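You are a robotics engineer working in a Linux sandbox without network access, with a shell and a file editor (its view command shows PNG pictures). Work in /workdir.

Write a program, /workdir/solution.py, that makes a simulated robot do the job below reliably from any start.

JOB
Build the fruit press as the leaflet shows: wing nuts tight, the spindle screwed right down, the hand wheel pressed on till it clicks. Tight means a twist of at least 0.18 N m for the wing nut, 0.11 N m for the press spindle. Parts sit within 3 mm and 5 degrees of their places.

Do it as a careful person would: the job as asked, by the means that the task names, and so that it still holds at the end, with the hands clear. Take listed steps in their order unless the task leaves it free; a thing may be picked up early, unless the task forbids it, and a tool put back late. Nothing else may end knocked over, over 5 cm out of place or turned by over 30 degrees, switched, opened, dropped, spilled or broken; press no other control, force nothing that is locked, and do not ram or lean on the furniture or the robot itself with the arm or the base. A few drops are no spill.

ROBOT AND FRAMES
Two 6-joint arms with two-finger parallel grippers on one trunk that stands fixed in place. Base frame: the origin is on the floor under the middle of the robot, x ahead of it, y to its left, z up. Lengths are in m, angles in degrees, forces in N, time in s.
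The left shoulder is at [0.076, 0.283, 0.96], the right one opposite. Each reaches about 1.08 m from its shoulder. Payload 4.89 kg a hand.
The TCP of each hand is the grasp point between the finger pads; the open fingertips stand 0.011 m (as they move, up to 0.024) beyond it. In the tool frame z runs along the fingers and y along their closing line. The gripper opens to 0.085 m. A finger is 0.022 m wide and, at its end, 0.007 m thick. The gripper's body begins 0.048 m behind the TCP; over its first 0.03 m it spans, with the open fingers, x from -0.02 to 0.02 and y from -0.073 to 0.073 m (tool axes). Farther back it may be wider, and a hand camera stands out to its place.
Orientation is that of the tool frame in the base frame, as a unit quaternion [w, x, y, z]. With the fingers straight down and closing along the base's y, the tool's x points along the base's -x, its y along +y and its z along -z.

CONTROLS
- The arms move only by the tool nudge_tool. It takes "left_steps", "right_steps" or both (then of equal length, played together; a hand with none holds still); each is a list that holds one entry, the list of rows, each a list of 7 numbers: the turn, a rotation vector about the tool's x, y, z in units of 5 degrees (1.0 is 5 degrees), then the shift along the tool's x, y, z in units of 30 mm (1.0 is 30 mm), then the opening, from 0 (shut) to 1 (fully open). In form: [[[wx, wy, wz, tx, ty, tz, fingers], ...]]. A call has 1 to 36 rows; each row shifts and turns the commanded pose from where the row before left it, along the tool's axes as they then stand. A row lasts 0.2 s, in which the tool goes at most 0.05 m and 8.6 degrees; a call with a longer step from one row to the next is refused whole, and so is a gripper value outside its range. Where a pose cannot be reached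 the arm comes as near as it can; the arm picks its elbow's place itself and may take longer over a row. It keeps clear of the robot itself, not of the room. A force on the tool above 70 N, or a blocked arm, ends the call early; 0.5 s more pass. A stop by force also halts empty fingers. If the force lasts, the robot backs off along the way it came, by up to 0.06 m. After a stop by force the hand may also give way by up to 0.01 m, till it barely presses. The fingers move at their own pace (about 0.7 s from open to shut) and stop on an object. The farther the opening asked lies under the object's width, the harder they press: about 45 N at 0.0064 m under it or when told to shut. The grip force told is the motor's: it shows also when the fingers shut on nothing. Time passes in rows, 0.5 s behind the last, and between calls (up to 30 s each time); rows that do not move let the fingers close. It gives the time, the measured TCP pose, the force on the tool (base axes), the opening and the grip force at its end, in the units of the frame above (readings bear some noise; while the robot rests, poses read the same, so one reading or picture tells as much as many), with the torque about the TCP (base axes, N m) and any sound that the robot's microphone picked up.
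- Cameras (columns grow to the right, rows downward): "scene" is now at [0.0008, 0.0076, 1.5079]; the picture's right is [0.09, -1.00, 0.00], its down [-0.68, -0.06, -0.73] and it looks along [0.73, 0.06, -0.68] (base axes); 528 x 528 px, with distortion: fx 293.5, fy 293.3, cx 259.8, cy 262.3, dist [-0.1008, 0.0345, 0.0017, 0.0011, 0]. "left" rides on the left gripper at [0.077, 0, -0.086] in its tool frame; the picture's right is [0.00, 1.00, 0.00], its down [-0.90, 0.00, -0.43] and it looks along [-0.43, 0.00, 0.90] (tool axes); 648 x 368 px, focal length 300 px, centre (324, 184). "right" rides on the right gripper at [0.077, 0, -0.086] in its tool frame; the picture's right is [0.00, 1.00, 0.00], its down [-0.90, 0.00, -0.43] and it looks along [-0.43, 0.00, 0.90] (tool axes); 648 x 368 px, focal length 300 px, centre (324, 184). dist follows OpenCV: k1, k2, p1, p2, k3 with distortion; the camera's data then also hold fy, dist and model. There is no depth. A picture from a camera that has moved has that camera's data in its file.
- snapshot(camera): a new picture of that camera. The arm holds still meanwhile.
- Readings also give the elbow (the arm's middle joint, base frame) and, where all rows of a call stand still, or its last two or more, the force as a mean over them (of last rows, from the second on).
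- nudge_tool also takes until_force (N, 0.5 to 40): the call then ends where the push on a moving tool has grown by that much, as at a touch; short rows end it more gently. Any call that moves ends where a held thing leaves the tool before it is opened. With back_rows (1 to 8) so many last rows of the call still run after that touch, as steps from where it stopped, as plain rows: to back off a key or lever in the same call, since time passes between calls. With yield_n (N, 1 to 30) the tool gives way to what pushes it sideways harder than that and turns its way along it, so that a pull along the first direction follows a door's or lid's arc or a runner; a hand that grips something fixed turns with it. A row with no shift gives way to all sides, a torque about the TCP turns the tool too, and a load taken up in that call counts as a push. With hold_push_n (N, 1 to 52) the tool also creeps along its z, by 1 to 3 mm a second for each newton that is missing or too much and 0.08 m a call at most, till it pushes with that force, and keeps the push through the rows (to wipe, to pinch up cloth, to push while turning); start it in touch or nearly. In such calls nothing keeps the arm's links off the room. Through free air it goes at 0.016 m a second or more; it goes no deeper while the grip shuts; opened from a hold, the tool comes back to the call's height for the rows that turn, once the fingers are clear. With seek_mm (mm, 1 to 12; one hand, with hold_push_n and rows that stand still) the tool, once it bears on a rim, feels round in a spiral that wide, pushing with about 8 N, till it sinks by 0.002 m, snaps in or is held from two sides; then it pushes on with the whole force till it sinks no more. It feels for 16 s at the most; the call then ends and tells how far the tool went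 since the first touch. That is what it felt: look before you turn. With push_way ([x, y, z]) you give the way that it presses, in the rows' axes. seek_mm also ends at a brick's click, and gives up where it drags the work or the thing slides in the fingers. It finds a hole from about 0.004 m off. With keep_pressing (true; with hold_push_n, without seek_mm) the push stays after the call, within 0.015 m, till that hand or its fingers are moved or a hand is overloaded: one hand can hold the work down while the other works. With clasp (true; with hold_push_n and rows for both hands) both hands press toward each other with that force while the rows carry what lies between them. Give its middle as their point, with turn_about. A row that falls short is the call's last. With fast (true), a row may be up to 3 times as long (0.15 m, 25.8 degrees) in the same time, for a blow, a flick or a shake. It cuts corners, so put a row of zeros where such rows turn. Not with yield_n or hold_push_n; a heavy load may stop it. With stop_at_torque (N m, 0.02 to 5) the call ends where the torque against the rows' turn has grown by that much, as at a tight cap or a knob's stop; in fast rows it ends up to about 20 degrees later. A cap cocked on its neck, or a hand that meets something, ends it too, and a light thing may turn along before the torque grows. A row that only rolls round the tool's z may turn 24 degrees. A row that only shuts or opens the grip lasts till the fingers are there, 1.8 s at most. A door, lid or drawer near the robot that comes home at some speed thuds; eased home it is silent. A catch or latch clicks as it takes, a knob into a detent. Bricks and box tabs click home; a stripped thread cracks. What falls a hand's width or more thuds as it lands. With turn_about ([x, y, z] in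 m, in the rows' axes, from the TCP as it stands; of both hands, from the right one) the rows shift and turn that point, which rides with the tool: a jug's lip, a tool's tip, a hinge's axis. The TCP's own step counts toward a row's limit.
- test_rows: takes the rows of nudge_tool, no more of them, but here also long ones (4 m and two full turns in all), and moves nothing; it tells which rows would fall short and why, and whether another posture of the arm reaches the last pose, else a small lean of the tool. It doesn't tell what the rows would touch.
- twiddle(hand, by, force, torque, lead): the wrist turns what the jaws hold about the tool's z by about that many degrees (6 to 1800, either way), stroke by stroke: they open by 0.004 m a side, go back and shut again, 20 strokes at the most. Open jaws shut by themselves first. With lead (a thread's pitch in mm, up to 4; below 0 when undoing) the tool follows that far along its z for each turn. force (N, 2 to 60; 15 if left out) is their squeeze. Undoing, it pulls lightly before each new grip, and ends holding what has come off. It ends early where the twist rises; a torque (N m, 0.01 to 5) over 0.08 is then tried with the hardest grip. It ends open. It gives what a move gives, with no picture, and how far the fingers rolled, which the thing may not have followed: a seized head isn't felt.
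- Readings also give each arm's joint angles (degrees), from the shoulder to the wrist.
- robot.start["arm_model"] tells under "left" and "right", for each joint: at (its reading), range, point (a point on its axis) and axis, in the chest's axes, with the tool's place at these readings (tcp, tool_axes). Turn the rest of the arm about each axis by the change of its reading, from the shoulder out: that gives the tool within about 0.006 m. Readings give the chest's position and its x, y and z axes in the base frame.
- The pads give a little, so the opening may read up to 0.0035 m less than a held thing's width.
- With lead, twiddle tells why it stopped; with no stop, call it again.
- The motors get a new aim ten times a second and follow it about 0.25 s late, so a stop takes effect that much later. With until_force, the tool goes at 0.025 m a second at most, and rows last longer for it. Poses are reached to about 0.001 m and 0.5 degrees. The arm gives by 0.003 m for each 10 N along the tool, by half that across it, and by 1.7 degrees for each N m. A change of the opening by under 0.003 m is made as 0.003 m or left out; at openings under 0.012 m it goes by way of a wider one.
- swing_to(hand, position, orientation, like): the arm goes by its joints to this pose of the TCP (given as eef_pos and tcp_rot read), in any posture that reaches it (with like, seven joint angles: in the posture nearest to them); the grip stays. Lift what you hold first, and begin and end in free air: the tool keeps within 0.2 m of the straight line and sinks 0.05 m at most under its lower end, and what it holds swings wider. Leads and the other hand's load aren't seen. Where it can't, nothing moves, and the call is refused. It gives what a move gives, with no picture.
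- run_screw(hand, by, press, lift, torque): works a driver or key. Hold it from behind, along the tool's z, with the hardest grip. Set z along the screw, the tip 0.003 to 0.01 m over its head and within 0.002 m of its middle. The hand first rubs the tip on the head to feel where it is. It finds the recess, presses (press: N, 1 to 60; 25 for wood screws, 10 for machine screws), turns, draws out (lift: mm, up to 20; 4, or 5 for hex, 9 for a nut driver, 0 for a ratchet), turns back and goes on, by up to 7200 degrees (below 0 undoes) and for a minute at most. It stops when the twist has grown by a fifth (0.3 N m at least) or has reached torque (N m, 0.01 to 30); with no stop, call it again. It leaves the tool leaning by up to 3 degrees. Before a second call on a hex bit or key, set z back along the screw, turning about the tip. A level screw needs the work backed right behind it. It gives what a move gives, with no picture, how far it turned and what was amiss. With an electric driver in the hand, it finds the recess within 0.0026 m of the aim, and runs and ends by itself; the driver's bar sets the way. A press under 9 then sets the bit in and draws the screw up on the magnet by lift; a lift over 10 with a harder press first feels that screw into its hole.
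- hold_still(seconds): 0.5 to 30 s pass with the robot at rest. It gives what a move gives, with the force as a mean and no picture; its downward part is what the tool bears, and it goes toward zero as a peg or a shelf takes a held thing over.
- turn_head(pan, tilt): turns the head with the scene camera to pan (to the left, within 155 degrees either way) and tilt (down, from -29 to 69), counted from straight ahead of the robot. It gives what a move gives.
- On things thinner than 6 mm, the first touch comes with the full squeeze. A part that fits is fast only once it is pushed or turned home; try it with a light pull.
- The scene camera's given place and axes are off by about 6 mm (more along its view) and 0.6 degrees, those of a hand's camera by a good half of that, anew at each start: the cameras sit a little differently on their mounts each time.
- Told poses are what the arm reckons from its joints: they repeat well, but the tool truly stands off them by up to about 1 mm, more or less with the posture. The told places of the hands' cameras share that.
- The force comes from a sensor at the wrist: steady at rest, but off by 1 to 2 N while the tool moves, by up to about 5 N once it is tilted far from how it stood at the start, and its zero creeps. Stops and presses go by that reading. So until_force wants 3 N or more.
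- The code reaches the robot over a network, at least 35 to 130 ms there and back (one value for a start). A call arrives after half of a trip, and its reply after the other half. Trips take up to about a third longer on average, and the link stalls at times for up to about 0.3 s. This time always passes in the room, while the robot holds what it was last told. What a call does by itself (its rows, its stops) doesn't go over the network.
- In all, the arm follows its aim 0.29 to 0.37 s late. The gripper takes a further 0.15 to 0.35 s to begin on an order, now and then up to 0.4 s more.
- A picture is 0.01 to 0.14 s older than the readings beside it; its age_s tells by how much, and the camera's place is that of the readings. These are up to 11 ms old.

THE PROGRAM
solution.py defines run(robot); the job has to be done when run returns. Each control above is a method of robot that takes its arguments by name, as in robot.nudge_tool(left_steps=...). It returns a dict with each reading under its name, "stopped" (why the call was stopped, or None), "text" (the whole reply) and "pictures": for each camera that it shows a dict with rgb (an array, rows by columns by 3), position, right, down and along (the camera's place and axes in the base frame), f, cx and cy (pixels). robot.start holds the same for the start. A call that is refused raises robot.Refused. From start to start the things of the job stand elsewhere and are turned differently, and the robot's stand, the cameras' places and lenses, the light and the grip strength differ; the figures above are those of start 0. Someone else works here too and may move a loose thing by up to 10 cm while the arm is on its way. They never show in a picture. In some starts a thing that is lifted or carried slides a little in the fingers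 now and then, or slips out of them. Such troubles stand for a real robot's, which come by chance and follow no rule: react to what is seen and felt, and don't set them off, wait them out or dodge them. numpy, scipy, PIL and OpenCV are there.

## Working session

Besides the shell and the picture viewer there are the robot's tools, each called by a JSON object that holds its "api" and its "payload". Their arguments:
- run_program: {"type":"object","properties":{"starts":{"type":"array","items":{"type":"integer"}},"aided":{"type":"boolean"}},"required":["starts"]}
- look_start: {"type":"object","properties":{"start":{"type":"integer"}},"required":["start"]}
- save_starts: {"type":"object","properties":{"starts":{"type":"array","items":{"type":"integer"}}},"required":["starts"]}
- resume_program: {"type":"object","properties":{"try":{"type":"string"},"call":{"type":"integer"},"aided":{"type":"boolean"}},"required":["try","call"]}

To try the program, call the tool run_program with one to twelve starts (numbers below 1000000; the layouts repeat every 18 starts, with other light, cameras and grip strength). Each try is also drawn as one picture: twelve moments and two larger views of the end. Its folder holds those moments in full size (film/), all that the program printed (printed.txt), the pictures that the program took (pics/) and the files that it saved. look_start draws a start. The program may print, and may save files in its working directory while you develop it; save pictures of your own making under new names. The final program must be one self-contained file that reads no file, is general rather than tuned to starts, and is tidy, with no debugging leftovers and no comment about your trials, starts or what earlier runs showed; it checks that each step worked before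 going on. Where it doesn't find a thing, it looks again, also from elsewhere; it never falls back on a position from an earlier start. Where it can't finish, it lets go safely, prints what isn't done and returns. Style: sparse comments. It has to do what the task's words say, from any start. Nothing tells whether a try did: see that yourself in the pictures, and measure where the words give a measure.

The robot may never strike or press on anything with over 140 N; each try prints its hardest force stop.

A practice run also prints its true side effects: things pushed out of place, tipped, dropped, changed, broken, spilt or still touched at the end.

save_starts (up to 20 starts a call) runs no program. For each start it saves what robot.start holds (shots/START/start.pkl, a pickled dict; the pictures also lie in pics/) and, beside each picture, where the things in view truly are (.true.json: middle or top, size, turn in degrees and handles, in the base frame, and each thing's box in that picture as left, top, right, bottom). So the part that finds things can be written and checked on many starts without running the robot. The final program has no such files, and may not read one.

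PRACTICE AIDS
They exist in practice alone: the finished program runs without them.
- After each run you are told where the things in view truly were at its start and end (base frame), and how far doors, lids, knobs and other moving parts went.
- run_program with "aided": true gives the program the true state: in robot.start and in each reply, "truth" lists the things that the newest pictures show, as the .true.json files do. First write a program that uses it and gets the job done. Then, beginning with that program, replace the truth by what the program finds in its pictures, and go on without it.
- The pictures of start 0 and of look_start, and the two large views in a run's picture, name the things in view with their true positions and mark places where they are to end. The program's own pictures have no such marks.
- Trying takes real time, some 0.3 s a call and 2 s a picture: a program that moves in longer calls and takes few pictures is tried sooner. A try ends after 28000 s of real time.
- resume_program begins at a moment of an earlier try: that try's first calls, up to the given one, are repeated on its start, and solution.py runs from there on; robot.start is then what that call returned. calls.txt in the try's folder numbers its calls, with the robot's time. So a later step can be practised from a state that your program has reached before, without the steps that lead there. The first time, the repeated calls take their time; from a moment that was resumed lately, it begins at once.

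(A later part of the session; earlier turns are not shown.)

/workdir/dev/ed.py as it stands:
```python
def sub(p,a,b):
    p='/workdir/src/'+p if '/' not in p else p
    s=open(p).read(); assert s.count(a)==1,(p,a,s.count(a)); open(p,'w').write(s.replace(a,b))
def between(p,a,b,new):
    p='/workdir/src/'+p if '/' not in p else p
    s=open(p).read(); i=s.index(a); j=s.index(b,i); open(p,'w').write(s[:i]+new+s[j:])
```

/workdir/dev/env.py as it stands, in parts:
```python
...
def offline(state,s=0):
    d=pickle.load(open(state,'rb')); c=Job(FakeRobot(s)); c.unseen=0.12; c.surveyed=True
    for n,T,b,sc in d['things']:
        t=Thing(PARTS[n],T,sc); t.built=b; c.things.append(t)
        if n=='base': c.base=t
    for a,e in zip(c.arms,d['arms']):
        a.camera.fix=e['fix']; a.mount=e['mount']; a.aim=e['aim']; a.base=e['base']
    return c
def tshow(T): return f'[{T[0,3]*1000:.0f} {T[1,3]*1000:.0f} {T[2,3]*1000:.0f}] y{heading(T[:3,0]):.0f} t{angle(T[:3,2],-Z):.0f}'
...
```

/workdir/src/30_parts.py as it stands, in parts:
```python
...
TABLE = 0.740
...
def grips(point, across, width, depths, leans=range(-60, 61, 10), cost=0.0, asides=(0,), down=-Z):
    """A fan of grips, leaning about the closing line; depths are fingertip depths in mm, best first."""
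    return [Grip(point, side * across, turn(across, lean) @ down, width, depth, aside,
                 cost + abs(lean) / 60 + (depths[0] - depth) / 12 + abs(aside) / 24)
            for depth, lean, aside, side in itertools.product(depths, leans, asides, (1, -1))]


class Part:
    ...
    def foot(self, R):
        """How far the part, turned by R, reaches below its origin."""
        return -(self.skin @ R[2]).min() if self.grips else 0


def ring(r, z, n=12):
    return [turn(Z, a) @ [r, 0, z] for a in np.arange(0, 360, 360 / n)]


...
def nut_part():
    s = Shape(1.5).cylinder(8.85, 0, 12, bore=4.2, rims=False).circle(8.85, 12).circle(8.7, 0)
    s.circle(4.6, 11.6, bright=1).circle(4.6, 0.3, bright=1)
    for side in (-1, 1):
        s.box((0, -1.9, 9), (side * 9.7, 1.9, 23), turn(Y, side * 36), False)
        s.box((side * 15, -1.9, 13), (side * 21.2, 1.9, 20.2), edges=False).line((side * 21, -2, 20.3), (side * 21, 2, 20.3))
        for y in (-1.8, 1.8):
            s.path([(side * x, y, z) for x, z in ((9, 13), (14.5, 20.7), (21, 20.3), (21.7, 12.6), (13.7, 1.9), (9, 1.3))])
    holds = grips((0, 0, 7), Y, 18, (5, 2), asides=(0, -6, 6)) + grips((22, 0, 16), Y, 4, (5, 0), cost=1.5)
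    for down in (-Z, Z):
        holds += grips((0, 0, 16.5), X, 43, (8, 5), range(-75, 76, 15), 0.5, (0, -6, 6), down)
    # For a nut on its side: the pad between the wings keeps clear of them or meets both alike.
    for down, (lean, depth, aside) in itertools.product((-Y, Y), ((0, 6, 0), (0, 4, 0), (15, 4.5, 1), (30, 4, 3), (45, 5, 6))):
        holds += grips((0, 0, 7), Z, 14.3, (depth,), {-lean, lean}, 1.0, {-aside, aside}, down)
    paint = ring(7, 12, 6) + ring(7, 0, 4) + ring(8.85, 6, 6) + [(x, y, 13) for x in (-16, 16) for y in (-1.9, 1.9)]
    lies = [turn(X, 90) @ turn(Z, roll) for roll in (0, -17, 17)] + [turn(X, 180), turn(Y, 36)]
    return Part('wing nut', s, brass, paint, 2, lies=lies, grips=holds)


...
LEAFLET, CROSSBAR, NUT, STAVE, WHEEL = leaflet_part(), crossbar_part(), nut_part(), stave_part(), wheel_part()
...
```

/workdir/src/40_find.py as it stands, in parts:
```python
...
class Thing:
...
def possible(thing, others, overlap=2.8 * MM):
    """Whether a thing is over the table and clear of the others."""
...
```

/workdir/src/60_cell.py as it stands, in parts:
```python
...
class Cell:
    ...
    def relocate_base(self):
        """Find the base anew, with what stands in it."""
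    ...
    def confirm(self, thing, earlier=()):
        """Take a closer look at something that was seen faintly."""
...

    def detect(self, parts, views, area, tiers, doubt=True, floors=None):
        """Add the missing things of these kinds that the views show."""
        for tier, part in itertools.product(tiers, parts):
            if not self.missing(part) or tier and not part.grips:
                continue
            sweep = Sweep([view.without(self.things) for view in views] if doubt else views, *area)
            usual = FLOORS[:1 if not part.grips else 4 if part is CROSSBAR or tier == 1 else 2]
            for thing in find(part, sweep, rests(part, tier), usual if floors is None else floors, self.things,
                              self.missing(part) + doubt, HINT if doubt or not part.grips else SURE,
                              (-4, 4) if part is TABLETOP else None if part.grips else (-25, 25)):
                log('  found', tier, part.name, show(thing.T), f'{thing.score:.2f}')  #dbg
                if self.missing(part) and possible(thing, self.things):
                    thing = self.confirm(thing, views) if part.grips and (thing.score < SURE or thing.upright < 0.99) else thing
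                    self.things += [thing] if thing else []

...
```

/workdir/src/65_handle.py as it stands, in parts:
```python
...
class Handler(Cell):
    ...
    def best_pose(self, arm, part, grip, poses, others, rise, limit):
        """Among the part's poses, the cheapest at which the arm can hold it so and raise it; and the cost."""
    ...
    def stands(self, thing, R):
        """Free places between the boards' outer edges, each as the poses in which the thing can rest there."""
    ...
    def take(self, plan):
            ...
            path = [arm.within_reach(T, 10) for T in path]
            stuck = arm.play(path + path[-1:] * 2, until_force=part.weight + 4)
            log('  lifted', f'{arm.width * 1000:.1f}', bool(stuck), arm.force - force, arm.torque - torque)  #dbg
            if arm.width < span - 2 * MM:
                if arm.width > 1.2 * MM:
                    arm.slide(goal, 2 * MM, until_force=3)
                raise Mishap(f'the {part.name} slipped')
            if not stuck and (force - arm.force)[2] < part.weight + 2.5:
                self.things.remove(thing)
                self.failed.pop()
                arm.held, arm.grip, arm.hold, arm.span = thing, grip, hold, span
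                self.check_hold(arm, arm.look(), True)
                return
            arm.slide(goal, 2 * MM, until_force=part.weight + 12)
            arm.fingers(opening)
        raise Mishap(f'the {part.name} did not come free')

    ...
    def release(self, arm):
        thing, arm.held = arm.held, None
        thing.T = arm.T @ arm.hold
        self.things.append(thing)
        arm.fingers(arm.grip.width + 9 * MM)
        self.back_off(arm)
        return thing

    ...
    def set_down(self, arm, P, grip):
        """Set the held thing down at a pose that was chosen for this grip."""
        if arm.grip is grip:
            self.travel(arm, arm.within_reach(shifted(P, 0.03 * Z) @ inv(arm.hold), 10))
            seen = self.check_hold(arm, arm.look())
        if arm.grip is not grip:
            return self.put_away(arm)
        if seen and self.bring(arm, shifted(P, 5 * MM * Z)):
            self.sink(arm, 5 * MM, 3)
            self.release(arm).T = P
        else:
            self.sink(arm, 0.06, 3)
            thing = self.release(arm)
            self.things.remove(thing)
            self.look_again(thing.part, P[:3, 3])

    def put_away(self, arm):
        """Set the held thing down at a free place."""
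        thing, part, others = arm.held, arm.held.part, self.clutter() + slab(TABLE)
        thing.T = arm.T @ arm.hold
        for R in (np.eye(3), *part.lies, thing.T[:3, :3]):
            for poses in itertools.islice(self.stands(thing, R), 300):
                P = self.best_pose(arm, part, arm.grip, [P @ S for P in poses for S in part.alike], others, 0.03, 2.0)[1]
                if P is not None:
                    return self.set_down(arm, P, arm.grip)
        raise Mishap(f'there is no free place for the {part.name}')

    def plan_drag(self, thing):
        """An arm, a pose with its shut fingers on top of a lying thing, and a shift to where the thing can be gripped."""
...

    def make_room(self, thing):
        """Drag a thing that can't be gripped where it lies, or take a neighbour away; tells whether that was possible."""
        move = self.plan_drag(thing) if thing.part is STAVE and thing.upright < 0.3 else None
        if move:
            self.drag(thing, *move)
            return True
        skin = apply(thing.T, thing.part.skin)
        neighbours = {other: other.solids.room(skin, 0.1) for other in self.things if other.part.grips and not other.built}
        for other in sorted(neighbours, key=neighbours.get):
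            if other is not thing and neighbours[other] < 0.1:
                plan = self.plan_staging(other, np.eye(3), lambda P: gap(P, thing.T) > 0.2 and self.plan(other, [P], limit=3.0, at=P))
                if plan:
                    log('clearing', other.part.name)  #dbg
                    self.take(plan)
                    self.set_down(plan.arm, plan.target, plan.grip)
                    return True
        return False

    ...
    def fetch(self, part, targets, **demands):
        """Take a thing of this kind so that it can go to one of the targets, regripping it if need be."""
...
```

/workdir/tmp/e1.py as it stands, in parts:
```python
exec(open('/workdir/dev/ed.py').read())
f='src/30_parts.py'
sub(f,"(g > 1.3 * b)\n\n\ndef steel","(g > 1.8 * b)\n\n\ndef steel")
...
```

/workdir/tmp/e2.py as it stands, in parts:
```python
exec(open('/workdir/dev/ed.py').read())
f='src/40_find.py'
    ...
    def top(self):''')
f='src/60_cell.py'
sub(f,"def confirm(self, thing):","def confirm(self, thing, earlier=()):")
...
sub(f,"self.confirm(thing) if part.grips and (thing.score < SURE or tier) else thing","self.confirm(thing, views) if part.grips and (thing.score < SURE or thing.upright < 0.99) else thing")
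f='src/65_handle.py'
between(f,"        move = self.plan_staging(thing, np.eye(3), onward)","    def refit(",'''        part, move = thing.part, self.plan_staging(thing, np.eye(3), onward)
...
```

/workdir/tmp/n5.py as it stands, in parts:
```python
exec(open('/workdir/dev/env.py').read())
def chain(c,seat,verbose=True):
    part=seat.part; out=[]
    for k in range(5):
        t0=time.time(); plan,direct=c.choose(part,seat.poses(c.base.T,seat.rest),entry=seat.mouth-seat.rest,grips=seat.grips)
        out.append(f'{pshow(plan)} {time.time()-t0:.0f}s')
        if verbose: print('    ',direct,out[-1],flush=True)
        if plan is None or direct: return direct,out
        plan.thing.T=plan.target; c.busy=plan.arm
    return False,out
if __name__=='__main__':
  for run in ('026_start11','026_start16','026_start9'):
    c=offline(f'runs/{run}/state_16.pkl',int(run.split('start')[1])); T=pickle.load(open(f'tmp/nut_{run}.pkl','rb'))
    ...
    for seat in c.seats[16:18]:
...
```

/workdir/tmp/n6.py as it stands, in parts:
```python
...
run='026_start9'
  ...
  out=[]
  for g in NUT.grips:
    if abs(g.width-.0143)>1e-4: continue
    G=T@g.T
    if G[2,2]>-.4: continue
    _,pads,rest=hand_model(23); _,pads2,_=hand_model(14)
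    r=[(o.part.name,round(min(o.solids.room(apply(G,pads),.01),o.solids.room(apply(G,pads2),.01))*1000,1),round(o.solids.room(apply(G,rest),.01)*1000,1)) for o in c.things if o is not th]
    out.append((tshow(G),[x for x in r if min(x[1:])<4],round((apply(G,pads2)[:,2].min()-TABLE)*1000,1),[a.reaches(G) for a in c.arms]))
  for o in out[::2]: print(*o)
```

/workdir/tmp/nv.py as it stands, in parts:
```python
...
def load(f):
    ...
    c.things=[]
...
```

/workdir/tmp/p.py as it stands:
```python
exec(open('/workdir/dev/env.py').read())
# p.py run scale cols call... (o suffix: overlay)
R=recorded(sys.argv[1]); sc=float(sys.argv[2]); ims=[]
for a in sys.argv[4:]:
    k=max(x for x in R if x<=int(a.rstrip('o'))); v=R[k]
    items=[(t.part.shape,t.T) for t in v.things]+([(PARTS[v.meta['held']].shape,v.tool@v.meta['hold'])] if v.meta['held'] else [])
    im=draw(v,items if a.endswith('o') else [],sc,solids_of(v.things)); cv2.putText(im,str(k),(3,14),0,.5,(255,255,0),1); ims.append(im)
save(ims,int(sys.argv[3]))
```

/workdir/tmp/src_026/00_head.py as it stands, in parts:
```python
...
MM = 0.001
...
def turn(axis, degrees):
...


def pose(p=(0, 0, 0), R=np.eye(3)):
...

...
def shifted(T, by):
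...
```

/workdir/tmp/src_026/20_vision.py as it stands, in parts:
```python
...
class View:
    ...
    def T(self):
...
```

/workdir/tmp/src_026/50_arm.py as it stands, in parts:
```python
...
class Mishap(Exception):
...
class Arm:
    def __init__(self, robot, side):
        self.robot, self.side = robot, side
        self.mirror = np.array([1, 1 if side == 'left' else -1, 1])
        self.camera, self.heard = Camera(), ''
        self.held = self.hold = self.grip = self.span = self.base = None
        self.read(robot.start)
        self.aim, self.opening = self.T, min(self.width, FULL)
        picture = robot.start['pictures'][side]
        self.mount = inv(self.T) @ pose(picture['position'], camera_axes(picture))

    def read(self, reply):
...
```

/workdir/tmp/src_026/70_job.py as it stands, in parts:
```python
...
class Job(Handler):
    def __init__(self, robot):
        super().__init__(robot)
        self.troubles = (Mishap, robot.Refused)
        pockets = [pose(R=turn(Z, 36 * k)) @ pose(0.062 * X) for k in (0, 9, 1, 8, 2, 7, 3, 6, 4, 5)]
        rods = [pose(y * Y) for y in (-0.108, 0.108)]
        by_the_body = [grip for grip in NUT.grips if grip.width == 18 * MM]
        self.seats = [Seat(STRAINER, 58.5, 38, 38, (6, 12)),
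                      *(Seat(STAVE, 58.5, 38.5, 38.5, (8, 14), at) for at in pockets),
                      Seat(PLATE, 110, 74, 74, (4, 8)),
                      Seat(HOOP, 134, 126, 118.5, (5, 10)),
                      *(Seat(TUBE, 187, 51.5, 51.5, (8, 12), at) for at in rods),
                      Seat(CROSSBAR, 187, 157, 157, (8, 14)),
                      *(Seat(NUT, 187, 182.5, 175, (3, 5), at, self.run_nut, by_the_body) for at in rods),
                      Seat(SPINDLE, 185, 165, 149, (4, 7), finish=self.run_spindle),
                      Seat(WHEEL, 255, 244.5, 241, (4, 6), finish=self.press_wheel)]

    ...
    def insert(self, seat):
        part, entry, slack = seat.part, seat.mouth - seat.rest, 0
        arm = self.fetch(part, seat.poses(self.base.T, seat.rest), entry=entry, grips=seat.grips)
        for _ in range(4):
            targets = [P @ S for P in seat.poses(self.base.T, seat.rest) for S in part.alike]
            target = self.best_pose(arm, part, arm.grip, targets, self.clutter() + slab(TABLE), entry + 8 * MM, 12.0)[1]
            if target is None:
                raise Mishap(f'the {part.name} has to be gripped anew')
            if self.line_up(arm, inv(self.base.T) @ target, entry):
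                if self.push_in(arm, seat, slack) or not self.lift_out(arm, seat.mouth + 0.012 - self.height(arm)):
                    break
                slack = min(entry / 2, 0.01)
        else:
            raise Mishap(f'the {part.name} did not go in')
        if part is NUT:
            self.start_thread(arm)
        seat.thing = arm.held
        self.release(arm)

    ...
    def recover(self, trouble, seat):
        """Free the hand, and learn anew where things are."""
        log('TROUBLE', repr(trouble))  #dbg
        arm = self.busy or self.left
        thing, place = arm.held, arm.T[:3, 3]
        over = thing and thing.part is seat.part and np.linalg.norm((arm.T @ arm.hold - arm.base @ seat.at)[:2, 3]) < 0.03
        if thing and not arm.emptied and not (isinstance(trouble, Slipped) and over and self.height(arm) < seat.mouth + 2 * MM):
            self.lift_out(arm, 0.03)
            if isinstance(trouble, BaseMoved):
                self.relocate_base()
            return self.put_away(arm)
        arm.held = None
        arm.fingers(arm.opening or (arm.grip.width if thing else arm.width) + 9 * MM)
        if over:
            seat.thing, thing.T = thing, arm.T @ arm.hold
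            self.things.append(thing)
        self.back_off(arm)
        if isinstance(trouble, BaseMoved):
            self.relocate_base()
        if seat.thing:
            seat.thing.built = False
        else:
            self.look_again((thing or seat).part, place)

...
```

```bash
cd /workdir; cat > tmp/e3.py <<'E'
exec(open('/workdir/dev/ed.py').read())
f='src/30_parts.py'
between(f,"    # For a nut on its side","    paint = ring(7, 12, 6)",'''    # For a nut on its side: the inner pad meets both wings alike, or else stays above them.
    for lean, x, y, width in ((0, 0, -6, 15.5), (15, 1, -4.5, 15), (30, 3, -4, 15), (45, 6, -5, 13), (0, 0, 3.5, 12), (15, 6, 3, 12)):
        for side in (-1, 1) if lean else (1,):
            holds += grips(turn(Z, side * lean) @ [side * x, y, width / 2], Z, width, (0,), (side * lean,), 1 + (y > 0), down=-Y)
''')
f='src/65_handle.py'
sub(f,"if thing.part is STAVE and thing.upright < 0.3 else None","if thing.part in (STAVE, NUT) and abs(thing.T[2, 2]) < 0.3 else None")
f='src/70_job.py'
sub(f,"if grip.width == 18 * MM]","if grip.width == 18 * MM and grip.T[2, 2] < -0.9]")
E
python tmp/e3.py; cat >> tmp/n5.py <<'E'
  th=c.things[-1]; seat=c.seats[16]
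  for R in NUT.lies+[turn(X,90)@turn(Z,9)]:
   for xy,fl in (((.93,-.03),0),((.80,-.1),.01)):
    for yaw in (0,70):
        Q=turn(Z,yaw)@R; th.T=pose([*xy,TABLE+fl+NUT.foot(Q)],Q); print(R[2],xy,yaw,possible(th,c.things[:-1])); chain(c,seat)
E
sed -i "s/^if __name__=='__main__':/if len(sys.argv)==1:/" tmp/n5.py; time python tmp/n5.py
```

```text
026_start11
     False right 3.61 w18 [809 -41 774] y-85 t5 -> [729 -109 778] y-150 t40 4s
     True right 0.27 w18 [738 -104 779] y-150 t0 -> [773 13 952] y-165 t0 0s
026_start11
     False right 3.32 w18 [809 -41 774] y-85 t5 -> [758 -74 778] y180 t40 5s
     True left 0.57 w18 [768 -74 779] y180 t0 -> [773 229 952] y-180 t0 0s
026_start16
     False left 2.98 w4 [827 -11 782] y-39 t28 -> [711 -48 785] y180 t10 2s
     True left 0.28 w18 [736 -48 779] y180 t0 -> [786 69 952] y165 t0 0s
026_start16
     False left 2.38 w4 [827 -11 782] y-39 t28 -> [711 -48 785] y180 t10 2s
     True left 0.28 w18 [736 -48 779] y180 t0 -> [786 285 952] y180 t0 0s
026_start9
     False None 0s
026_start9
     False None 0s
[0. 1. 0.] (0.93, -0.03) 0 True
     False right 4.23 w43 [930 -58 763] y90 t60 -> [774 -97 778] y180 t30 6s
     True right 0.77 w18 [788 -93 779] y-90 t10 -> [838 1 951] y88 t10 0s
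[0. 1. 0.] (0.93, -0.03) 70 True
     False right 5.74 w15 [936 -37 768] y70 t15 -> [793 -112 778] y-150 t15 26s
     False right 3.57 w43 [779 -96 773] y-60 t60 -> [774 -112 778] y180 t30 7s
     True right 0.76 w18 [788 -108 779] y-90 t10 -> [838 1 951] y88 t10 0s
[0. 1. 0.] (0.8, -0.1) 0 True
     False right 4.62 w16 [800 -108 777] y180 t0 -> [789 -110 777] y150 t0 27s
     False right 3.66 w43 [779 -128 773] y60 t60 -> [774 -112 778] y180 t30 6s
     True right 0.76 w18 [788 -108 779] y-90 t10 -> [838 1 951] y88 t10 0s
[0. 1. 0.] (0.8, -0.1) 70 True
     False right 4.64 w16 [807 -103 777] y-110 t0 -> [789 -110 777] y150 t0 27s
     False right 3.66 w43 [779 -128 773] y60 t60 -> [774 -112 778] y180 t30 6s
     True right 0.76 w18 [788 -108 779] y-90 t10 -> [838 1 951] y88 t10 0s
[-0.2924  0.9563  0.    ] (0.93, -0.03) 0 True
     False right 5.87 w15 [928 -37 769] y0 t13 -> [776 -119 778] y-90 t30 52s
     False right 4.59 w43 [759 -127 775] y180 t45 -> [758 -158 774] y90 t45 6s
     True right 0.71 w18 [762 -142 779] y180 t10 -> [838 1 951] y88 t10 0s
[-0.2924  0.9563  0.    ] (0.93, -0.03) 70 True
     False right 6.15 w15 [936 -34 769] y70 t13 -> [787 -104 778] y-60 t30 47s
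     False left 3.94 w43 [772 -121 773] y30 t60 -> [776 -105 778] y150 t30 6s
     True left 0.64 w18 [788 -112 779] y-120 t0 -> [838 5 952] y163 t0 0s
[-0.2924  0.9563  0.    ] (0.8, -0.1) 0 True
     False left 5.59 w15 [802 -108 778] y180 t2 -> [786 -107 778] y150 t15 27s
     False right 3.82 w43 [779 -128 773] y60 t60 -> [759 -112 778] y180 t30 4s
     True right 0.77 w18 [773 -108 779] y-90 t10 -> [838 1 951] y88 t10 0s
[-0.2924  0.9563  0.    ] (0.8, -0.1) 70 True
     False right 5.21 w15 [808 -101 778] y-110 t2 -> [786 -107 778] y150 t15 29s
     False right 3.66 w43 [779 -128 773] y60 t60 -> [774 -112 778] y180 t30 6s
     True right 0.76 w18 [788 -108 779] y-90 t10 -> [838 1 951] y88 t10 0s
[0.2924 0.9563 0.    ] (0.93, -0.03) 0 True
     False None 0s
[0.2924 0.9563 0.    ] (0.93, -0.03) 70 True
     False right 5.38 w12 [933 -40 775] y70 t17 -> [792 -114 787] y-120 t0 27s
     False right 3.66 w43 [772 -103 773] y-30 t60 -> [774 -112 778] y180 t30 6s
     True right 0.76 w18 [788 -108 779] y-90 t10 -> [838 1 951] y88 t10 0s
[0.2924 0.9563 0.    ] (0.8, -0.1) 0 True
     False right 4.99 w15 [798 -108 778] y-180 t2 -> [793 -112 778] y150 t15 28s
     False right 3.66 w43 [779 -128 773] y60 t60 -> [774 -112 778] y180 t30 6s
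     True right 0.76 w18 [788 -108 779] y-90 t10 -> [838 1 951] y88 t10 0s
[0.2924 0.9563 0.    ] (0.8, -0.1) 70 True
     False right 5.00 w15 [806 -104 778] y-110 t2 -> [793 -112 778] y150 t15 28s
     False right 3.66 w43 [779 -128 773] y60 t60 -> [774 -112 778] y180 t30 6s
     True right 0.76 w18 [788 -108 779] y-90 t10 -> [838 1 951] y88 t10 0s
[ 0.  0. -1.] (0.93, -0.03) 0 True
     False None 0s
[ 0.  0. -1.] (0.93, -0.03) 70 True
     False None 0s
[ 0.  0. -1.] (0.8, -0.1) 0 True
     False None 0s
[ 0.  0. -1.] (0.8, -0.1) 70 True
     False None 0s
[-0.5878  0.      0.809 ] (0.93, -0.03) 0 True
     False right 3.10 w18 [935 -30 775] y0 t14 -> [807 -90 776] y-30 t50 5s
     True right 0.71 w18 [822 -99 779] y150 t10 -> [838 1 951] y88 t10 0s
[-0.5878  0.      0.809 ] (0.93, -0.03) 70 True
     False right 3.20 w18 [932 -26 775] y70 t14 -> [807 -90 776] y-30 t50 6s
     True right 0.71 w18 [822 -99 779] y150 t10 -> [838 1 951] y88 t10 0s
[-0.5878  0.      0.809 ] (0.8, -0.1) 0 True
     True right 1.97 w18 [805 -100 785] y180 t16 -> [825 2 948] y-167 t20 0s
[-0.5878  0.      0.809 ] (0.8, -0.1) 70 True
     True right 0.79 w18 [803 -91 781] y-110 t16 -> [831 3 947] y-167 t20 0s
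[0.1564 0.9877 0.    ] (0.93, -0.03) 0 True
     False right 5.51 w12 [926 -36 776] y-180 t9 -> [790 -108 787] y150 t0 27s
     False right 3.66 w43 [779 -128 773] y60 t60 -> [774 -112 778] y180 t30 6s
     True right 0.76 w18 [788 -108 779] y-90 t10 -> [838 1 951] y88 t10 0s
[0.1564 0.9877 0.    ] (0.93, -0.03) 70 True
     False right 5.60 w12 [934 -37 776] y70 t24 -> [792 -113 787] y-120 t15 30s
     False right 3.66 w43 [772 -103 773] y-30 t60 -> [774 -112 778] y180 t30 7s
     True right 0.76 w18 [788 -108 779] y-90 t10 -> [838 1 951] y88 t10 0s
[0.1564 0.9877 0.    ] (0.8, -0.1) 0 True
     False right 5.00 w15 [801 -108 779] y180 t6 -> [793 -112 778] y150 t15 31s
     False right 3.66 w43 [779 -128 773] y60 t60 -> [774 -112 778] y180 t30 7s
     True right 0.76 w18 [788 -108 779] y-90 t10 -> [838 1 951] y88 t10 0s
[0.1564 0.9877 0.    ] (0.8, -0.1) 70 True
     False right 5.03 w15 [807 -102 779] y-110 t6 -> [793 -112 778] y150 t15 29s
     False right 3.66 w43 [779 -128 773] y60 t60 -> [774 -112 778] y180 t30 7s
     True right 0.76 w18 [788 -108 779] y-90 t10 -> [838 1 951] y88 t10 0s
real	9m13.784s
user	8m55.339s
sys	0m17.892s
```

```bash
cd /workdir; python - <<'E'
exec(open('/workdir/dev/ed.py').read())
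f='src/30_parts.py'
between(f,"    for down in (-Z, Z):","    # For a nut on its side",'''    holds += grips((0, 0, 16.5), X, 43, (8, 5), range(-75, 76, 15), 0.5, (0, -6, 6))
''')
sub(f," + [turn(X, 180), turn(Y, 36)]"," + [turn(Y, 36)]")
E
sed -i 's/if abs(g.width-.0143)>1e-4: continue/if abs(g.width-.012)>1e-4: continue/; s/hand_model(23)/hand_model(21)/; s/hand_model(14)/hand_model(12)/; s/out\[::2\]/out/; s/G=T@g.T/G=T@S@g.T/; s/for g in NUT.grips:/for g,S in itertools.product(NUT.grips,NUT.alike):/' tmp/n6.py; python tmp/n6.py | sed 's/np.float64//g'
```

```text
['[ 857.7378 -121.7281  750.3676] yaw 86.47 tilt 0.74', '[809.8909 -53.2126 744.4347] yaw -172.35 tilt 90.09']
[0.2954 0.9536 0.0588]
[818 -47 776] y-171 t18 [('base', 10.0, (-3.3)), ('tray', (1.5), 10.0), ('spacer tube', 10.0, (-2.3)), ('crossbar', 10.0, (1.9))] 8.1 [False, True]
[818 -47 776] y9 t18 [('base', 10.0, (-3.3)), ('tray', (1.5), 10.0), ('spacer tube', 10.0, (-2.3)), ('crossbar', 10.0, (1.9))] 8.1 [False, False]
[817 -47 776] y-172 t4 [('base', 10.0, (-0.2)), ('tray', (1.5), 10.0), ('spacer tube', 10.0, (-1.1))] 10.3 [True, True]
[817 -47 776] y8 t4 [('base', 10.0, (-0.2)), ('tray', (1.5), 10.0), ('spacer tube', 10.0, (-1.1))] 10.3 [True, False]
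[820 -47 775] y-170 t32 [('base', 10.0, (-5.2)), ('tray', (1.1), 10.0), ('spacer tube', 10.0, (-2.1))] 7.9 [False, False]
[820 -47 775] y10 t32 [('base', 10.0, (-5.2)), ('tray', (1.1), 10.0), ('spacer tube', 10.0, (-2.1))] 7.9 [False, False]
[0.2924 0.9563 0.    ]
[818 -46 776] y-172 t17 [('base', (10.0), (-4.6)), ('tray', (1.7), 10.0), ('spacer tube', 10.0, (-2.3)), ('crossbar', 10.0, (-6.7))] 9.0 [False, True]
[818 -46 776] y8 t17 [('base', (10.0), (-4.6)), ('tray', (1.7), 10.0), ('spacer tube', 10.0, (-2.3)), ('crossbar', 10.0, (-6.7))] 9.0 [False, True]
[817 -46 776] y-172 t2 [('base', 10.0, (2.4)), ('tray', (2.6), 10.0), ('spacer tube', 10.0, (-2.3)), ('crossbar', 10.0, (-0.8))] 11.3 [True, True]
[817 -46 776] y8 t2 [('base', 10.0, (2.4)), ('tray', (2.6), 10.0), ('spacer tube', 10.0, (-2.3)), ('crossbar', 10.0, (-0.8))] 11.3 [True, True]
[819 -45 775] y-172 t32 [('base', (10.0), (-7.4)), ('tray', (1.1), 10.0), ('spacer tube', 10.0, (-2.3))] 8.8 [False, False]
[819 -45 775] y8 t32 [('base', (10.0), (-7.4)), ('tray', (1.1), 10.0), ('spacer tube', 10.0, (-2.3))] 8.8 [False, False]
```

```bash
cd /workdir; cat > tmp/n7.py <<'E'
sys_argv=__import__('sys').argv; sys_argv.append('x')
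exec(open('/workdir/tmp/n5.py').read().split("if len(sys.argv)==1")[0])
run='026_start9'
c=offline(f'runs/{run}/state_16.pkl',9); T=pickle.load(open(f'tmp/nut_{run}.pkl','rb'))
for T in (T,pose([.8109,-.0526,.7489],turn(Z,-172)@turn(X,90)@turn(Z,17))):
  c.things=[t for t in c.things if t.part is not NUT]+[Thing(NUT,T)]; th=c.things[-1]
  t0=time.time(); m=c.plan_drag(th); print(m and (m[0].side,tshow(m[1]),m[2]),time.time()-t0)
  if m: th.T=shifted(T,m[2]); chain(c,c.seats[16])
E
python tmp/n7.py
```

```text
('left', '[814 -39 784] y-146 t12', array([-0.015,  0.026,  0.   ])) 1.6250874996185303
     False right 7.41 w15 [793 -20 769] y-172 t13 -> [723 -28 768] y-150 t30 25s
     False right 3.86 w43 [719 -6 763] y-60 t60 -> [716 -14 768] y-150 t30 11s
     True right 0.85 w18 [730 -10 769] y120 t10 -> [838 1 951] y88 t10 0s
('left', '[814 -40 783] y-146 t12', array([-0.015,  0.026,  0.   ])) 1.4710004329681396
     False right 6.72 w15 [793 -19 770] y-172 t13 -> [723 -28 768] y-150 t30 25s
     False right 3.86 w43 [719 -6 763] y-60 t60 -> [716 -14 768] y-150 t30 11s
     True right 0.85 w18 [730 -10 769] y120 t10 -> [838 1 951] y88 t10 0s
```

```bash
cd /workdir; cat > tmp/e4.py <<'E'
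exec(open('/workdir/dev/ed.py').read())
f='src/50_arm.py'
sub(f,"self.held = self.hold = self.grip = self.span = self.base = None","self.held = self.source = self.hold = self.grip = self.span = self.base = None")
f='src/60_cell.py'
sub(f,'''    def detect(self, parts''','''    def renew(self, thing):
        """Find out how a thing has come to rest."""
        self.things.remove(thing)
        thing = self.confirm(thing)
        self.things += [thing] if thing else []

    def detect(self, parts''')
f='src/65_handle.py'
sub(f,"arm.held, arm.grip, arm.hold, arm.span = thing, grip, hold, span","arm.held, arm.source, arm.grip, arm.hold, arm.span = thing, thing.T, grip, hold, span")
sub(f,'''            self.release(arm).T = P
''','''            thing = self.release(arm)
            thing.T = P
            if thing.upright < 0.9:
                self.renew(thing)
''')
between(f,'''        self.things.remove(thing)
        thing = self.confirm(Thing(thing.part, shifted(thing.T, shift)))''',"\n    def make_room",'''        thing.T = shifted(thing.T, shift)
        self.renew(thing)
''')
between(f,'''        for R in (np.eye(3), *part.lies, thing.T[:3, :3]):''',"        raise Mishap(f'there is no free place",'''        places = (poses for R in (np.eye(3), *part.lies, thing.T[:3, :3]) for poses in itertools.islice(self.stands(thing, R), 300))
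        for poses in itertools.chain(places, [[arm.source]]):
            P = self.best_pose(arm, part, arm.grip, [P @ S for P in poses for S in part.alike], others, 0.0, 2.5)[1]
            if P is not None:
                return self.set_down(arm, P, arm.grip)
''')
f='src/70_job.py'
sub(f,"        arm = self.fetch(part, seat.poses(self.base.T, seat.rest), entry=entry, grips=seat.grips)\n","        arm = self.busy if self.busy and self.busy.held else \\\n            self.fetch(part, seat.poses(self.base.T, seat.rest), entry=entry, grips=seat.grips)\n")
sub(f,'''            if isinstance(trouble, BaseMoved):
                self.relocate_base()
            return self.put_away(arm)
''','''            return self.relocate_base() if isinstance(trouble, BaseMoved) else self.put_away(arm)
''')
E
python tmp/e4.py; cat tmp/full.py; ls tmp/*.py | tr '\n' ' '; grep -B22 -A3 "TROUBLE.*strainer" runs/026_start6/log.txt | cut -c1-210
```

```text
_run=run
@guarded
def run(robot):
    if 'STATE' in globals():
        job=restore(Job,robot,STATE); Job.survey=lambda s:None; globals()['Job']=lambda robot:job
    _run(robot)
tmp/b.py tmp/ba.py tmp/base.py tmp/base2.py tmp/c8.py tmp/d.py tmp/d2.py tmp/d3.py tmp/e1.py tmp/e2.py tmp/e3.py tmp/e4.py tmp/e_drag.py tmp/ed1.py tmp/ed2.py tmp/ed3.py tmp/ed4.py tmp/ed5.py tmp/f1.py tmp/f2.py tmp/full.py tmp/g1.py tmp/g2.py tmp/g3.py tmp/h.py tmp/h2.py tmp/h3.py tmp/holds.py tmp/m1.py tmp/m2.py tmp/m3.py tmp/m4.py tmp/m5.py tmp/m6.py tmp/m7.py tmp/m8.py tmp/mc.py tmp/mem.py tmp/mont.py tmp/mos.py tmp/n.py tmp/n1.py tmp/n2.py tmp/n3.py tmp/n4.py tmp/n5.py tmp/n6.py tmp/n7.py tmp/nv.py tmp/odd.py tmp/p.py tmp/q.py tmp/r1.py tmp/reach.py tmp/rect.py tmp/s.py tmp/t.py tmp/t2.py tmp/t3.py tmp/t4.py tmp/t5.py tmp/t6.py tmp/v.py tmp/w.py tmp/x1.py tmp/x2.py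 tmp/x3.py tmp/x4.py tmp/x5.py tmp/x6.py tmp/x7.py tmp/x8.py 262 #104   hold 0.41 | 0.61 0.58 0.61 n231 [-0.49 -0.13  0.23] [ 0.15 -0.29  0.09] true-est [-3.1 -5.7  7.5] tilt 7 vs 0.4
262 #104   base 0.72 0.71 n590 [-0.14  0.2   0.03] [-0.    0.01  0.02] [-0.14  0.2   0.03] [-0.    0.01  0.02]
265 #106    trim left [ 0.28  0.99 -0.49] [ 0.13  0.2  -0.06]
265 #106   bring [ 0.13 -0.52  0.42] [-0.13 -0.2   0.06]
270 #107    resync left [ 0.7   0.2  18.68] [ 0.1  -0.13 -0.  ] stopped in row 19 (left hand): the force on the tool changed by as much as was asked; the comma [ 0.4 -0.1 -2.8]
270 #107   sink 23 6 True [ 0.4 -0.1 -2.8] [-0.12 -0.03  0.  ] z 47.9
272 #108    resync left [-0.1  -0.8  22.99] [0. 0. 0.] stopped in row 8 (left hand): the force on the tool changed by as much as was asked; the comman [ 0.2  0.2 -2.2]
272 #108   sink 10 12 True [ 0.2  0.2 -2.2] [-0.12 -0.03  0.02] z 47.3
274 #109    resync left [-0.3   0.5  22.79] [0. 0. 0.] stopped in row 8 (left hand): the force on the tool changed by as much as was asked; the comman [-0.2 -0.1 -2.7]
274 #109   sink 9 12 True [-0.2 -0.1 -2.7] [-0.09 -0.03  0.  ] z 47.1
282 #113   hold 0.42 | 0.60 0.45 0.60 n230 [-0.49  0.67 -1.62] [-0.41 -0.48 -0.01] true-est [-2.9 -4.4  6.3] tilt 5 vs 0.9
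282 #113   base 0.75 0.75 n619 [ 0.04 -0.39  0.03] [-0.    0.01 -0.02] [ 0.04 -0.39  0.03] [-0.    0.01 -0.02]
286 #115   bring [ 0.01  0.19 -0.07] [-0.09  0.21  0.04]
286 #116   hold 0.45 | 0.64 0.63 0.64 n229 [-0.54 -0.11 -0.07] [ 0.05 -0.46  0.03] true-est [-3.3 -4.5  6.5] tilt 6 vs 0.7
286 #116   base 0.72 0.72 n580 [0.19 0.08 0.01] [-0.    0.01  0.03] [0.19 0.08 0.01] [-0.    0.01  0.03]
289 #119   bring [0.08 0.4  0.04] [-0.11  0.1   0.1 ]
293 #120    resync left [ 0.61  0.54 19.69] [ 0.11 -0.1  -0.1 ] stopped in row 17 (left hand): the force on the tool changed by as much as was asked; the comma [-1.   0.2 -1.8]
293 #120   sink 23 6 True [-1.   0.2 -1.8] [-0.14 -0.15  0.01] z 49.0
296 #121    resync left [-0.4  -0.1  23.86] [-0.26 -0.2  -0.  ] stopped in row 9 (left hand): the force on the tool changed by as much as was asked; the comman [-0.9  0.2 -2.2]
296 #121   sink 11 12 True [-0.9  0.2 -2.2] [-0.18 -0.11  0.02] z 48.0
298 #122    resync left [ 0.   -0.4  23.48] [0.24 0.09 0.  ] stopped in row 8 (left hand): the force on the tool changed by as much as was asked; the comman [-0.7  0.3 -1.5]
298 #122   sink 10 12 True [-0.7  0.3 -1.5] [-0.18 -0.15  0.01] z 48.0
300 #123 TROUBLE Mishap('the strainer did not go in')
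308 #125    trim left [ 1.18  0.31 -0.32] [-0.25  0.05  0.28]
316 #127   hold 0.36 | 0.51 0.43 0.52 n225 [-0.28  0.99 -1.55] [-0.53 -0.47 -0.11] true-est [-3.  -4.1  6.1] tilt 4 vs 0.9
319 #128   bring [-0.07  0.06 -0.16] [ 0.1  -0.07  0.1 ]
```

```bash
cd /workdir; grep -B8 -A2 "TROUBLE.*met" runs/026_start15/log.txt | cut -c1-200; echo; grep -B26 -A2 "TROUBLE.*go in" runs/026_start9/log.txt | cut -c1-170
```

```text
1406 #572 checkpoint 17 --------------------
1406 #572   TRUE base [-0.1 -0.3 -0. ] | pulp strainer [-0.2  0.2 73. ] t0 | pressing plate [ -1.2   0.2 111. ] t0 | top hoop [  0.8   1.2 129. ] t0 | crossbar [ -0.2  -0.8 171. ] t0
1406 #572 plan wing nut  right 1.74 w18 [883.4 -111.0 777.5] y86.8 t20.4 -> [792.6 215.0 950.6] y57.6 t20.0
1412 #574   refit wing nut 0.70 0.68 | 0.85 0.85 [ 0.13 -0.12 -0.01] [-0.   -0.   -0.01] [ 0.13 -0.14 -0.03] [-0.02 -0.13  0.14]
1412 #574   newest 0.71 n102 no truth
1416 #576   refit wing nut 0.64 0.66 | 0.84 0.84 [-0.21  0.56 -0.01] [-0.01 -0.    0.08] [-0.26  0.71 -0.07] [-0.11  0.04  0.53]
1416 #576   newest 0.68 n106 no truth
1420 #577    resync right [ 0.03 -1.23  4.88] [-0.1  -0.04 -0.41] stopped in row 18 (right hand): the force on the tool changed by as much as was asked; the comm [-0.1  0.5 -1.8]
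1420 #577 TROUBLE Mishap('the fingers met something on their way to the wing nut')
1435 #584    trim right [-0.66 -0.59 -1.16] [ 0.02 -0.16 -0.1 ]
1452 #592    trim right [-0.73 -0.26  0.94] [0.12 0.19 0.08]
--
1469 #603   found 0 wing nut [883.8 -103.3 749.8] y86.7 t0.2 0.69
1469 #603 plan wing nut  right 2.29 w18 [883.3 -111.0 777.8] y86.8 t20.1 -> [792.6 215.0 950.6] y57.6 t20.0
1481 #604    trim right [ 0.45  0.54 -0.98] [0.18 0.1  0.04]
1481 #605   refit wing nut 0.67 0.70 | 0.85 0.86 [-0.01  0.25 -0.  ] [-0.   -0.    0.02] [-0.1   0.69 -0.03] [-0.06  0.04  0.75]
1481 #605   newest 0.68 n102 no truth
1485 #607   refit wing nut 0.68 0.68 | 0.85 0.85 [ 0.02  0.27 -0.01] [-0.    0.01  0.02] [-0.11  0.39 -0.03] [-0.11  0.21  0.43]
1485 #607   newest 0.71 n106 no truth
1489 #608    resync right [ 0.88 -1.16  3.92] [-0.07  0.17  0.1 ] stopped in row 18 (right hand): the force on the tool changed by as much as was asked; the comm [-0.1  0.2 -0.5]
1489 #608 TROUBLE Mishap('the fingers met something on their way to the wing nut')
1498 #611    trim right [-1.02 -1.14  0.62] [ 0.03 -0.1  -0.19]
1502 #613    trim right [ 1.32  0.45 -0.33] [-0.09 -0.06 -0.07]

879 #365   sink 15 14 True [ 0.7 -2.4  0. ] [0.   0.12 0.02] z 53.8
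888 #368    trim left [0.31 1.41 0.4 ] [ 0.02 -0.25 -0.01]
888 #369   hold 0.70 | 0.82 0.81 0.82 n30 [-0.07 -0.01 -0.01] [-0.    0.04 -0.  ] true-est [-1.1  3.   3.7] tilt 3 vs 0.3
888 #369   base 0.67 0.67 n287 [-0.13  0.11 -0.  ] [-0.    0.    0.01] [-0.13  0.11 -0.  ] [-0.    0.    0.01]
892 #372   bring [0.11 0.24 0.11] [-0.   -0.31  0.02]
892 #373   hold 0.74 | 0.86 0.86 0.86 n29 [-0.03  0.01  0.02] [ 0.    0.01 -0.01] true-est [-0.7  3.6  4.2] tilt 3 vs 0.4
892 #373   base 0.67 0.67 n254 [ 0.01 -0.36 -0.  ] [-0.    0.    0.02] [ 0.01 -0.37 -0.  ] [-0.    0.    0.03]
895 #375   bring [-0.19 -0.12  0.54] [-0.01 -0.31  0.04]
898 #376    resync left [-0.71 -0.58 25.22] [0.   0.3  0.05] stopped in row 13 (left hand): the force on the tool changed by as much as was asked; the comma [ 1.4 -0.8  0
898 #376   sink 22 8 True [ 1.4 -0.8  0.8] [0.12 0.17 0.03] z 53.8
900 #377    resync left [-0.2  -0.5  30.46] [ 0.33 -0.18  0.06] stopped in row 9 (left hand): the force on the tool changed by as much as was asked; the comman [ 0.9 -0.7
900 #377   sink 15 14 True [ 0.9 -0.7  0.8] [0.02 0.14 0.02] z 53.7
903 #378    resync left [ 0.4   1.   30.29] [ 0.01  0.17 -0.06] stopped in row 10 (left hand): the force on the tool changed by as much as was asked; the comma [ 0.5 -1.2
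903 #378   sink 15 14 True [ 0.5 -1.2  1.2] [0.24 0.11 0.02] z 53.5
912 #382   hold 0.74 | 0.83 0.82 0.83 n31 [0.02 0.   0.08] [ 0.    0.02 -0.01] true-est [-0.7  3.4  3.9] tilt 3 vs 0.2
912 #382   base 0.67 0.67 n284 [-0.05  0.24 -0.01] [-0.    0.    0.01] [-0.05  0.24 -0.01] [-0.    0.    0.01]
914 #383   bring [-0.48 -0.11  0.12] [ 0.13 -0.13 -0.11]
914 #384   hold 0.77 | 0.88 0.87 0.88 n28 [0.02 0.   0.09] [ 0.    0.02 -0.01] true-est [-1.   3.3  4.3] tilt 3 vs 0.2
914 #384   base 0.66 0.66 n258 [0.17 0.07 0.  ] [-0.   -0.   -0.02] [ 0.17  0.07 -0.  ] [-0.   -0.   -0.02]
915 #385   bring [ 0.41 -0.07  0.4 ] [ 0.11 -0.29 -0.15]
919 #386    resync left [ 0.48 -0.31 25.11] [0.13 0.21 0.14] stopped in row 15 (left hand): the force on the tool changed by as much as was asked; the comma [ 0.7 -0.8 -0
919 #386   sink 23 8 True [ 0.7 -0.8 -0.1] [0.12 0.03 0.  ] z 53.5
921 #387    resync left [ 0.    0.1  30.32] [0. 0. 0.] stopped in row 10 (left hand): the force on the tool changed by as much as was asked; the comma [ 0.6 -0.6  0.4]
921 #387   sink 15 14 True [ 0.6 -0.6  0.4] [0.17 0.06 0.01] z 53.5
924 #388    resync left [-0.1   0.3  30.42] [-0.58 -0.22 -0.11] stopped in row 10 (left hand): the force on the tool changed by as much as was asked; the comma [ 0.4 -0.9
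924 #388   sink 15 14 True [ 0.4 -0.9  0. ] [0.15 0.03 0.  ] z 53.6
926 #389 TROUBLE Mishap('the stave did not go in')
933 #391    trim left [ 0.2   0.   -1.47] [0.33 0.52 0.02]
940 #393   hold 0.65 | 0.62 0.62 0.74 n62 [ 2.73 -0.    6.1 ] [ 0.08  3.1  -0.02] true-est [-1.2  0.6  9.4] tilt 2 vs 2.7
```

```bash
cd /workdir; grep -A22 "plan strainer" runs/026_start6/log.txt | head -22 | cut -c1-200; echo; awk '$1>=820 && $1<880' runs/026_start9/log.txt | cut -c1-190
```

```text
207 #82 plan strainer  left 0.00 w4 [734.2 -146.6 819.8] y150.0 t0.1 -> [815.9 69.0 847.2] y150.6 t0.0
219 #83    trim left [0.94 0.02 0.74] [-0.1  -0.14  0.2 ]
219 #84   refit strainer 0.78 0.81 | 0.89 0.89 [ 0.46  0.91 -0.17] [-0.02  0.09  0.  ] [ 0.76  1.12 -0.79] [0.03 0.02 0.  ]
219 #84   newest 0.81 n277 true-est [-0.2 -0.  -0.2] tilt 0 vs 0.2
223 #86   refit strainer 0.77 0.78 | 0.88 0.88 [ 0.1   0.24 -0.28] [-0.02  0.06  0.  ] [ 0.28  0.33 -0.52] [ 0.02 -0.02 -0.  ]
223 #86   newest 0.77 n251 true-est [-0.4 -0.3  0.1] tilt 0 vs 0.2
230 #89   shut 3.6 [-0.1  0.2  1.7] [0.18 0.13 0.  ] [-0.4   0.79  0.69] [-0.09  0.07 -0.27]
234 #90   lifted 3.6 False [ 0.4 -0.6 -4.1] [-0.03  0.11  0.  ]
234 #91   hold 0.30 | 0.38 0.47 0.53 n216 [ 1.08 -1.24 15.17] [0.55 1.3  0.05] true-est [-1.  -0.4 -3.3] tilt 2 vs 1.6
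246 #94   hold 0.54 | 0.51 0.73 0.73 n228 [0.43 0.16 5.36] [ 0.59 -0.44 -0.67] true-est [-1.4 -1.3  1.6] tilt 2 vs 0.7
246 #94   base 0.74 0.74 n563 [0.18 0.12 0.03] [-0.  0. -0.] [0.18 0.12 0.03] [-0.  0. -0.]
251 #97   hold 0.39 | 0.48 0.59 0.59 n231 [-0.43 -0.2  11.57] [ 0.28 -0.02  0.47] true-est [-3.7 -4.9  6.9] tilt 7 vs 0.3
251 #97   base 0.74 0.74 n575 [-0.07 -0.05 -0.  ] [-0.  0. -0.] [-0.07 -0.05 -0.  ] [-0.  0. -0.]
258 #100   hold 0.38 | 0.57 0.57 0.57 n231 [-0.35 -0.23  0.36] [ 0.23 -0.16  0.09] true-est [-2.4 -4.9  7.2] tilt 7 vs 0.2
258 #100   base 0.74 0.74 n613 [0.05 0.03 0.01] [-0.    0.01  0.02] [0.05 0.03 0.01] [-0.    0.01  0.02]
261 #102    trim left [-0.76 -1.18  0.46] [-0.16  0.17  0.05]
262 #103   bring [-0.4  -0.58 -0.39] [ 0.16 -0.17 -0.05]
262 #104   hold 0.41 | 0.61 0.58 0.61 n231 [-0.49 -0.13  0.23] [ 0.15 -0.29  0.09] true-est [-3.1 -5.7  7.5] tilt 7 vs 0.4
262 #104   base 0.72 0.71 n590 [-0.14  0.2   0.03] [-0.    0.01  0.02] [-0.14  0.2   0.03] [-0.    0.01  0.02]
265 #106    trim left [ 0.28  0.99 -0.49] [ 0.13  0.2  -0.06]
265 #106   bring [ 0.13 -0.52  0.42] [-0.13 -0.2   0.06]
270 #107    resync left [ 0.7   0.2  18.68] [ 0.1  -0.13 -0.  ] stopped in row 19 (left hand): the force on the tool changed by as much as was asked; the comma [ 0.4 -0.1 -2.8]

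824 #341   refit stave 0.78 0.84 | 0.89 0.90 [ 0.41 -0.1   0.  ] [-0.01  0.01 -0.03] [ 0.83 -0.3   0.01] [-0.02 -0.01 -0.47]
824 #341   newest 0.83 n38 true-est [-0.5  0.6 -0.4] tilt 0 vs 0.2
828 #343   refit stave 0.67 0.68 | 0.80 0.79 [ 0.11 -0.08  0.01] [ 0.    0.   -0.03] [-0.43  0.26  0.06] [ 0.22  0.37 -0.42]
828 #343   newest 0.62 n41 true-est [-0.7  0.7 -0.4] tilt 0 vs 0.2
834 #345    trim left [-0.06  0.72 -0.95] [0.24 0.13 0.18]
835 #346   shut 9.9 [-0.2 -0.3  0. ] [ 0.03 -0.03  0.01] [-0.06  0.72 -0.95] [0.24 0.13 0.18]
839 #347   lifted 9.9 False [ 0.1 -0.3 -0.5] [ 0.03 -0.01 -0.03]
839 #348   hold 0.44 | 0.60 0.56 0.60 n47 [-0.95 -0.03 -0.29] [-0.04  0.02  0.13] true-est [-0.2  0.8 -1.1] tilt 0 vs 0.4
850 #350    trim left [-1.05  0.41  1.31] [-0.28  0.21 -0.17]
856 #352   hold 0.69 | 0.58 0.81 0.81 n29 [-2.16 -0.12  8.06] [-0.02  0.01 -0.01] true-est [0.6 4.2 3.6] tilt 3 vs 0.2
856 #352   base 0.65 0.65 n265 [ 0.21 -0.01 -0.01] [-0.    0.    0.02] [ 0.22 -0.   -0.01] [-0.    0.    0.03]
863 #355   hold 0.69 | 0.80 0.79 0.80 n30 [-0.06 -0.02 -0.01] [ 0.    0.03 -0.02] true-est [-0.2  3.9  3.1] tilt 3 vs 0.2
863 #355   base 0.67 0.67 n281 [ 0.33  0.01 -0.  ] [-0.    0.   -0.03] [ 0.34  0.01 -0.  ] [-0.   -0.   -0.03]
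867 #358   bring [ 0.2  -0.05  0.  ] [0.4  0.   0.01]
867 #359   hold 0.72 | 0.84 0.83 0.84 n28 [-0.04 -0.01  0.02] [ 0.    0.03 -0.02] true-est [0.5 4.2 3.1] tilt 3 vs 0.1
867 #359   base 0.65 0.65 n261 [-0.13  0.24  0.  ] [-0.   -0.   -0.01] [-0.13  0.24  0.  ] [-0.   -0.   -0.01]
870 #361    trim left [ 0.07 -1.18  0.5 ] [-0.45  0.08  0.03]
871 #362   bring [-0.14 -0.08 -0.25] [ 0.62 -0.09  0.04]
874 #363    resync left [ 0.36  1.11 25.65] [-0.08 -0.24 -0.03] stopped in row 14 (left hand): the force on the tool changed by as much as was asked; the comma [ 0.3 -3.3 -0.4]
874 #363   sink 23 8 True [ 0.3 -3.3 -0.4] [-0.08  0.2   0.02] z 53.9
877 #364    resync left [ 0.3  -0.3  30.55] [0.24 0.08 0.01] stopped in row 9 (left hand): the force on the tool changed by as much as was asked; the comman [ 0.2 -2.3  0.7]
877 #364   sink 15 14 True [ 0.2 -2.3  0.7] [-0.11  0.14  0.02] z 53.8
879 #365    resync left [-0.4  -0.4  30.57] [ 0.16 -0.16 -0.02] stopped in row 9 (left hand): the force on the tool changed by as much as was asked; the comman [ 0.7 -2.4  0. ]
879 #365   sink 15 14 True [ 0.7 -2.4  0. ] [0.   0.12 0.02] z 53.8
```

```bash
cd /workdir; awk '$1>=1500 && $1<1560' runs/026_start15/log.txt | cut -c1-150 | grep -v trim| head -12; python tmp/p.py 026_start15 1.1 2 574o 576o 576 607
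```

```text
1540 #634   found 0 tray [821.3 -200.1 738.7] y-3.3 t0.2 0.75
1540 #634   found 0 hand wheel [851.9 -276.6 750.4] y0.0 t0.4 0.69
1540 #634   found 0 spindle [857.6 -182.5 750.2] y0.0 t0.6 0.68
1540 #634   found 0 wing nut [883.8 -103.2 749.6] y86.5 t0.1 0.65
1540 #634 plan wing nut stage right 0.90 w18 [883.7 -103.2 779.0] y86.5 t0.1 -> [785.3 -78.9 779.4] y180.0 t0.0
1559 #637   refit wing nut 0.68 0.68 | 0.81 0.80 [ 0.03  0.12 -0.01] [ 0.    0.01 -0.  ] [-0.01  0.16 -0.04] [ 0.09  0.16 -0.05]
1559 #637   newest 0.68 n138 no truth
```

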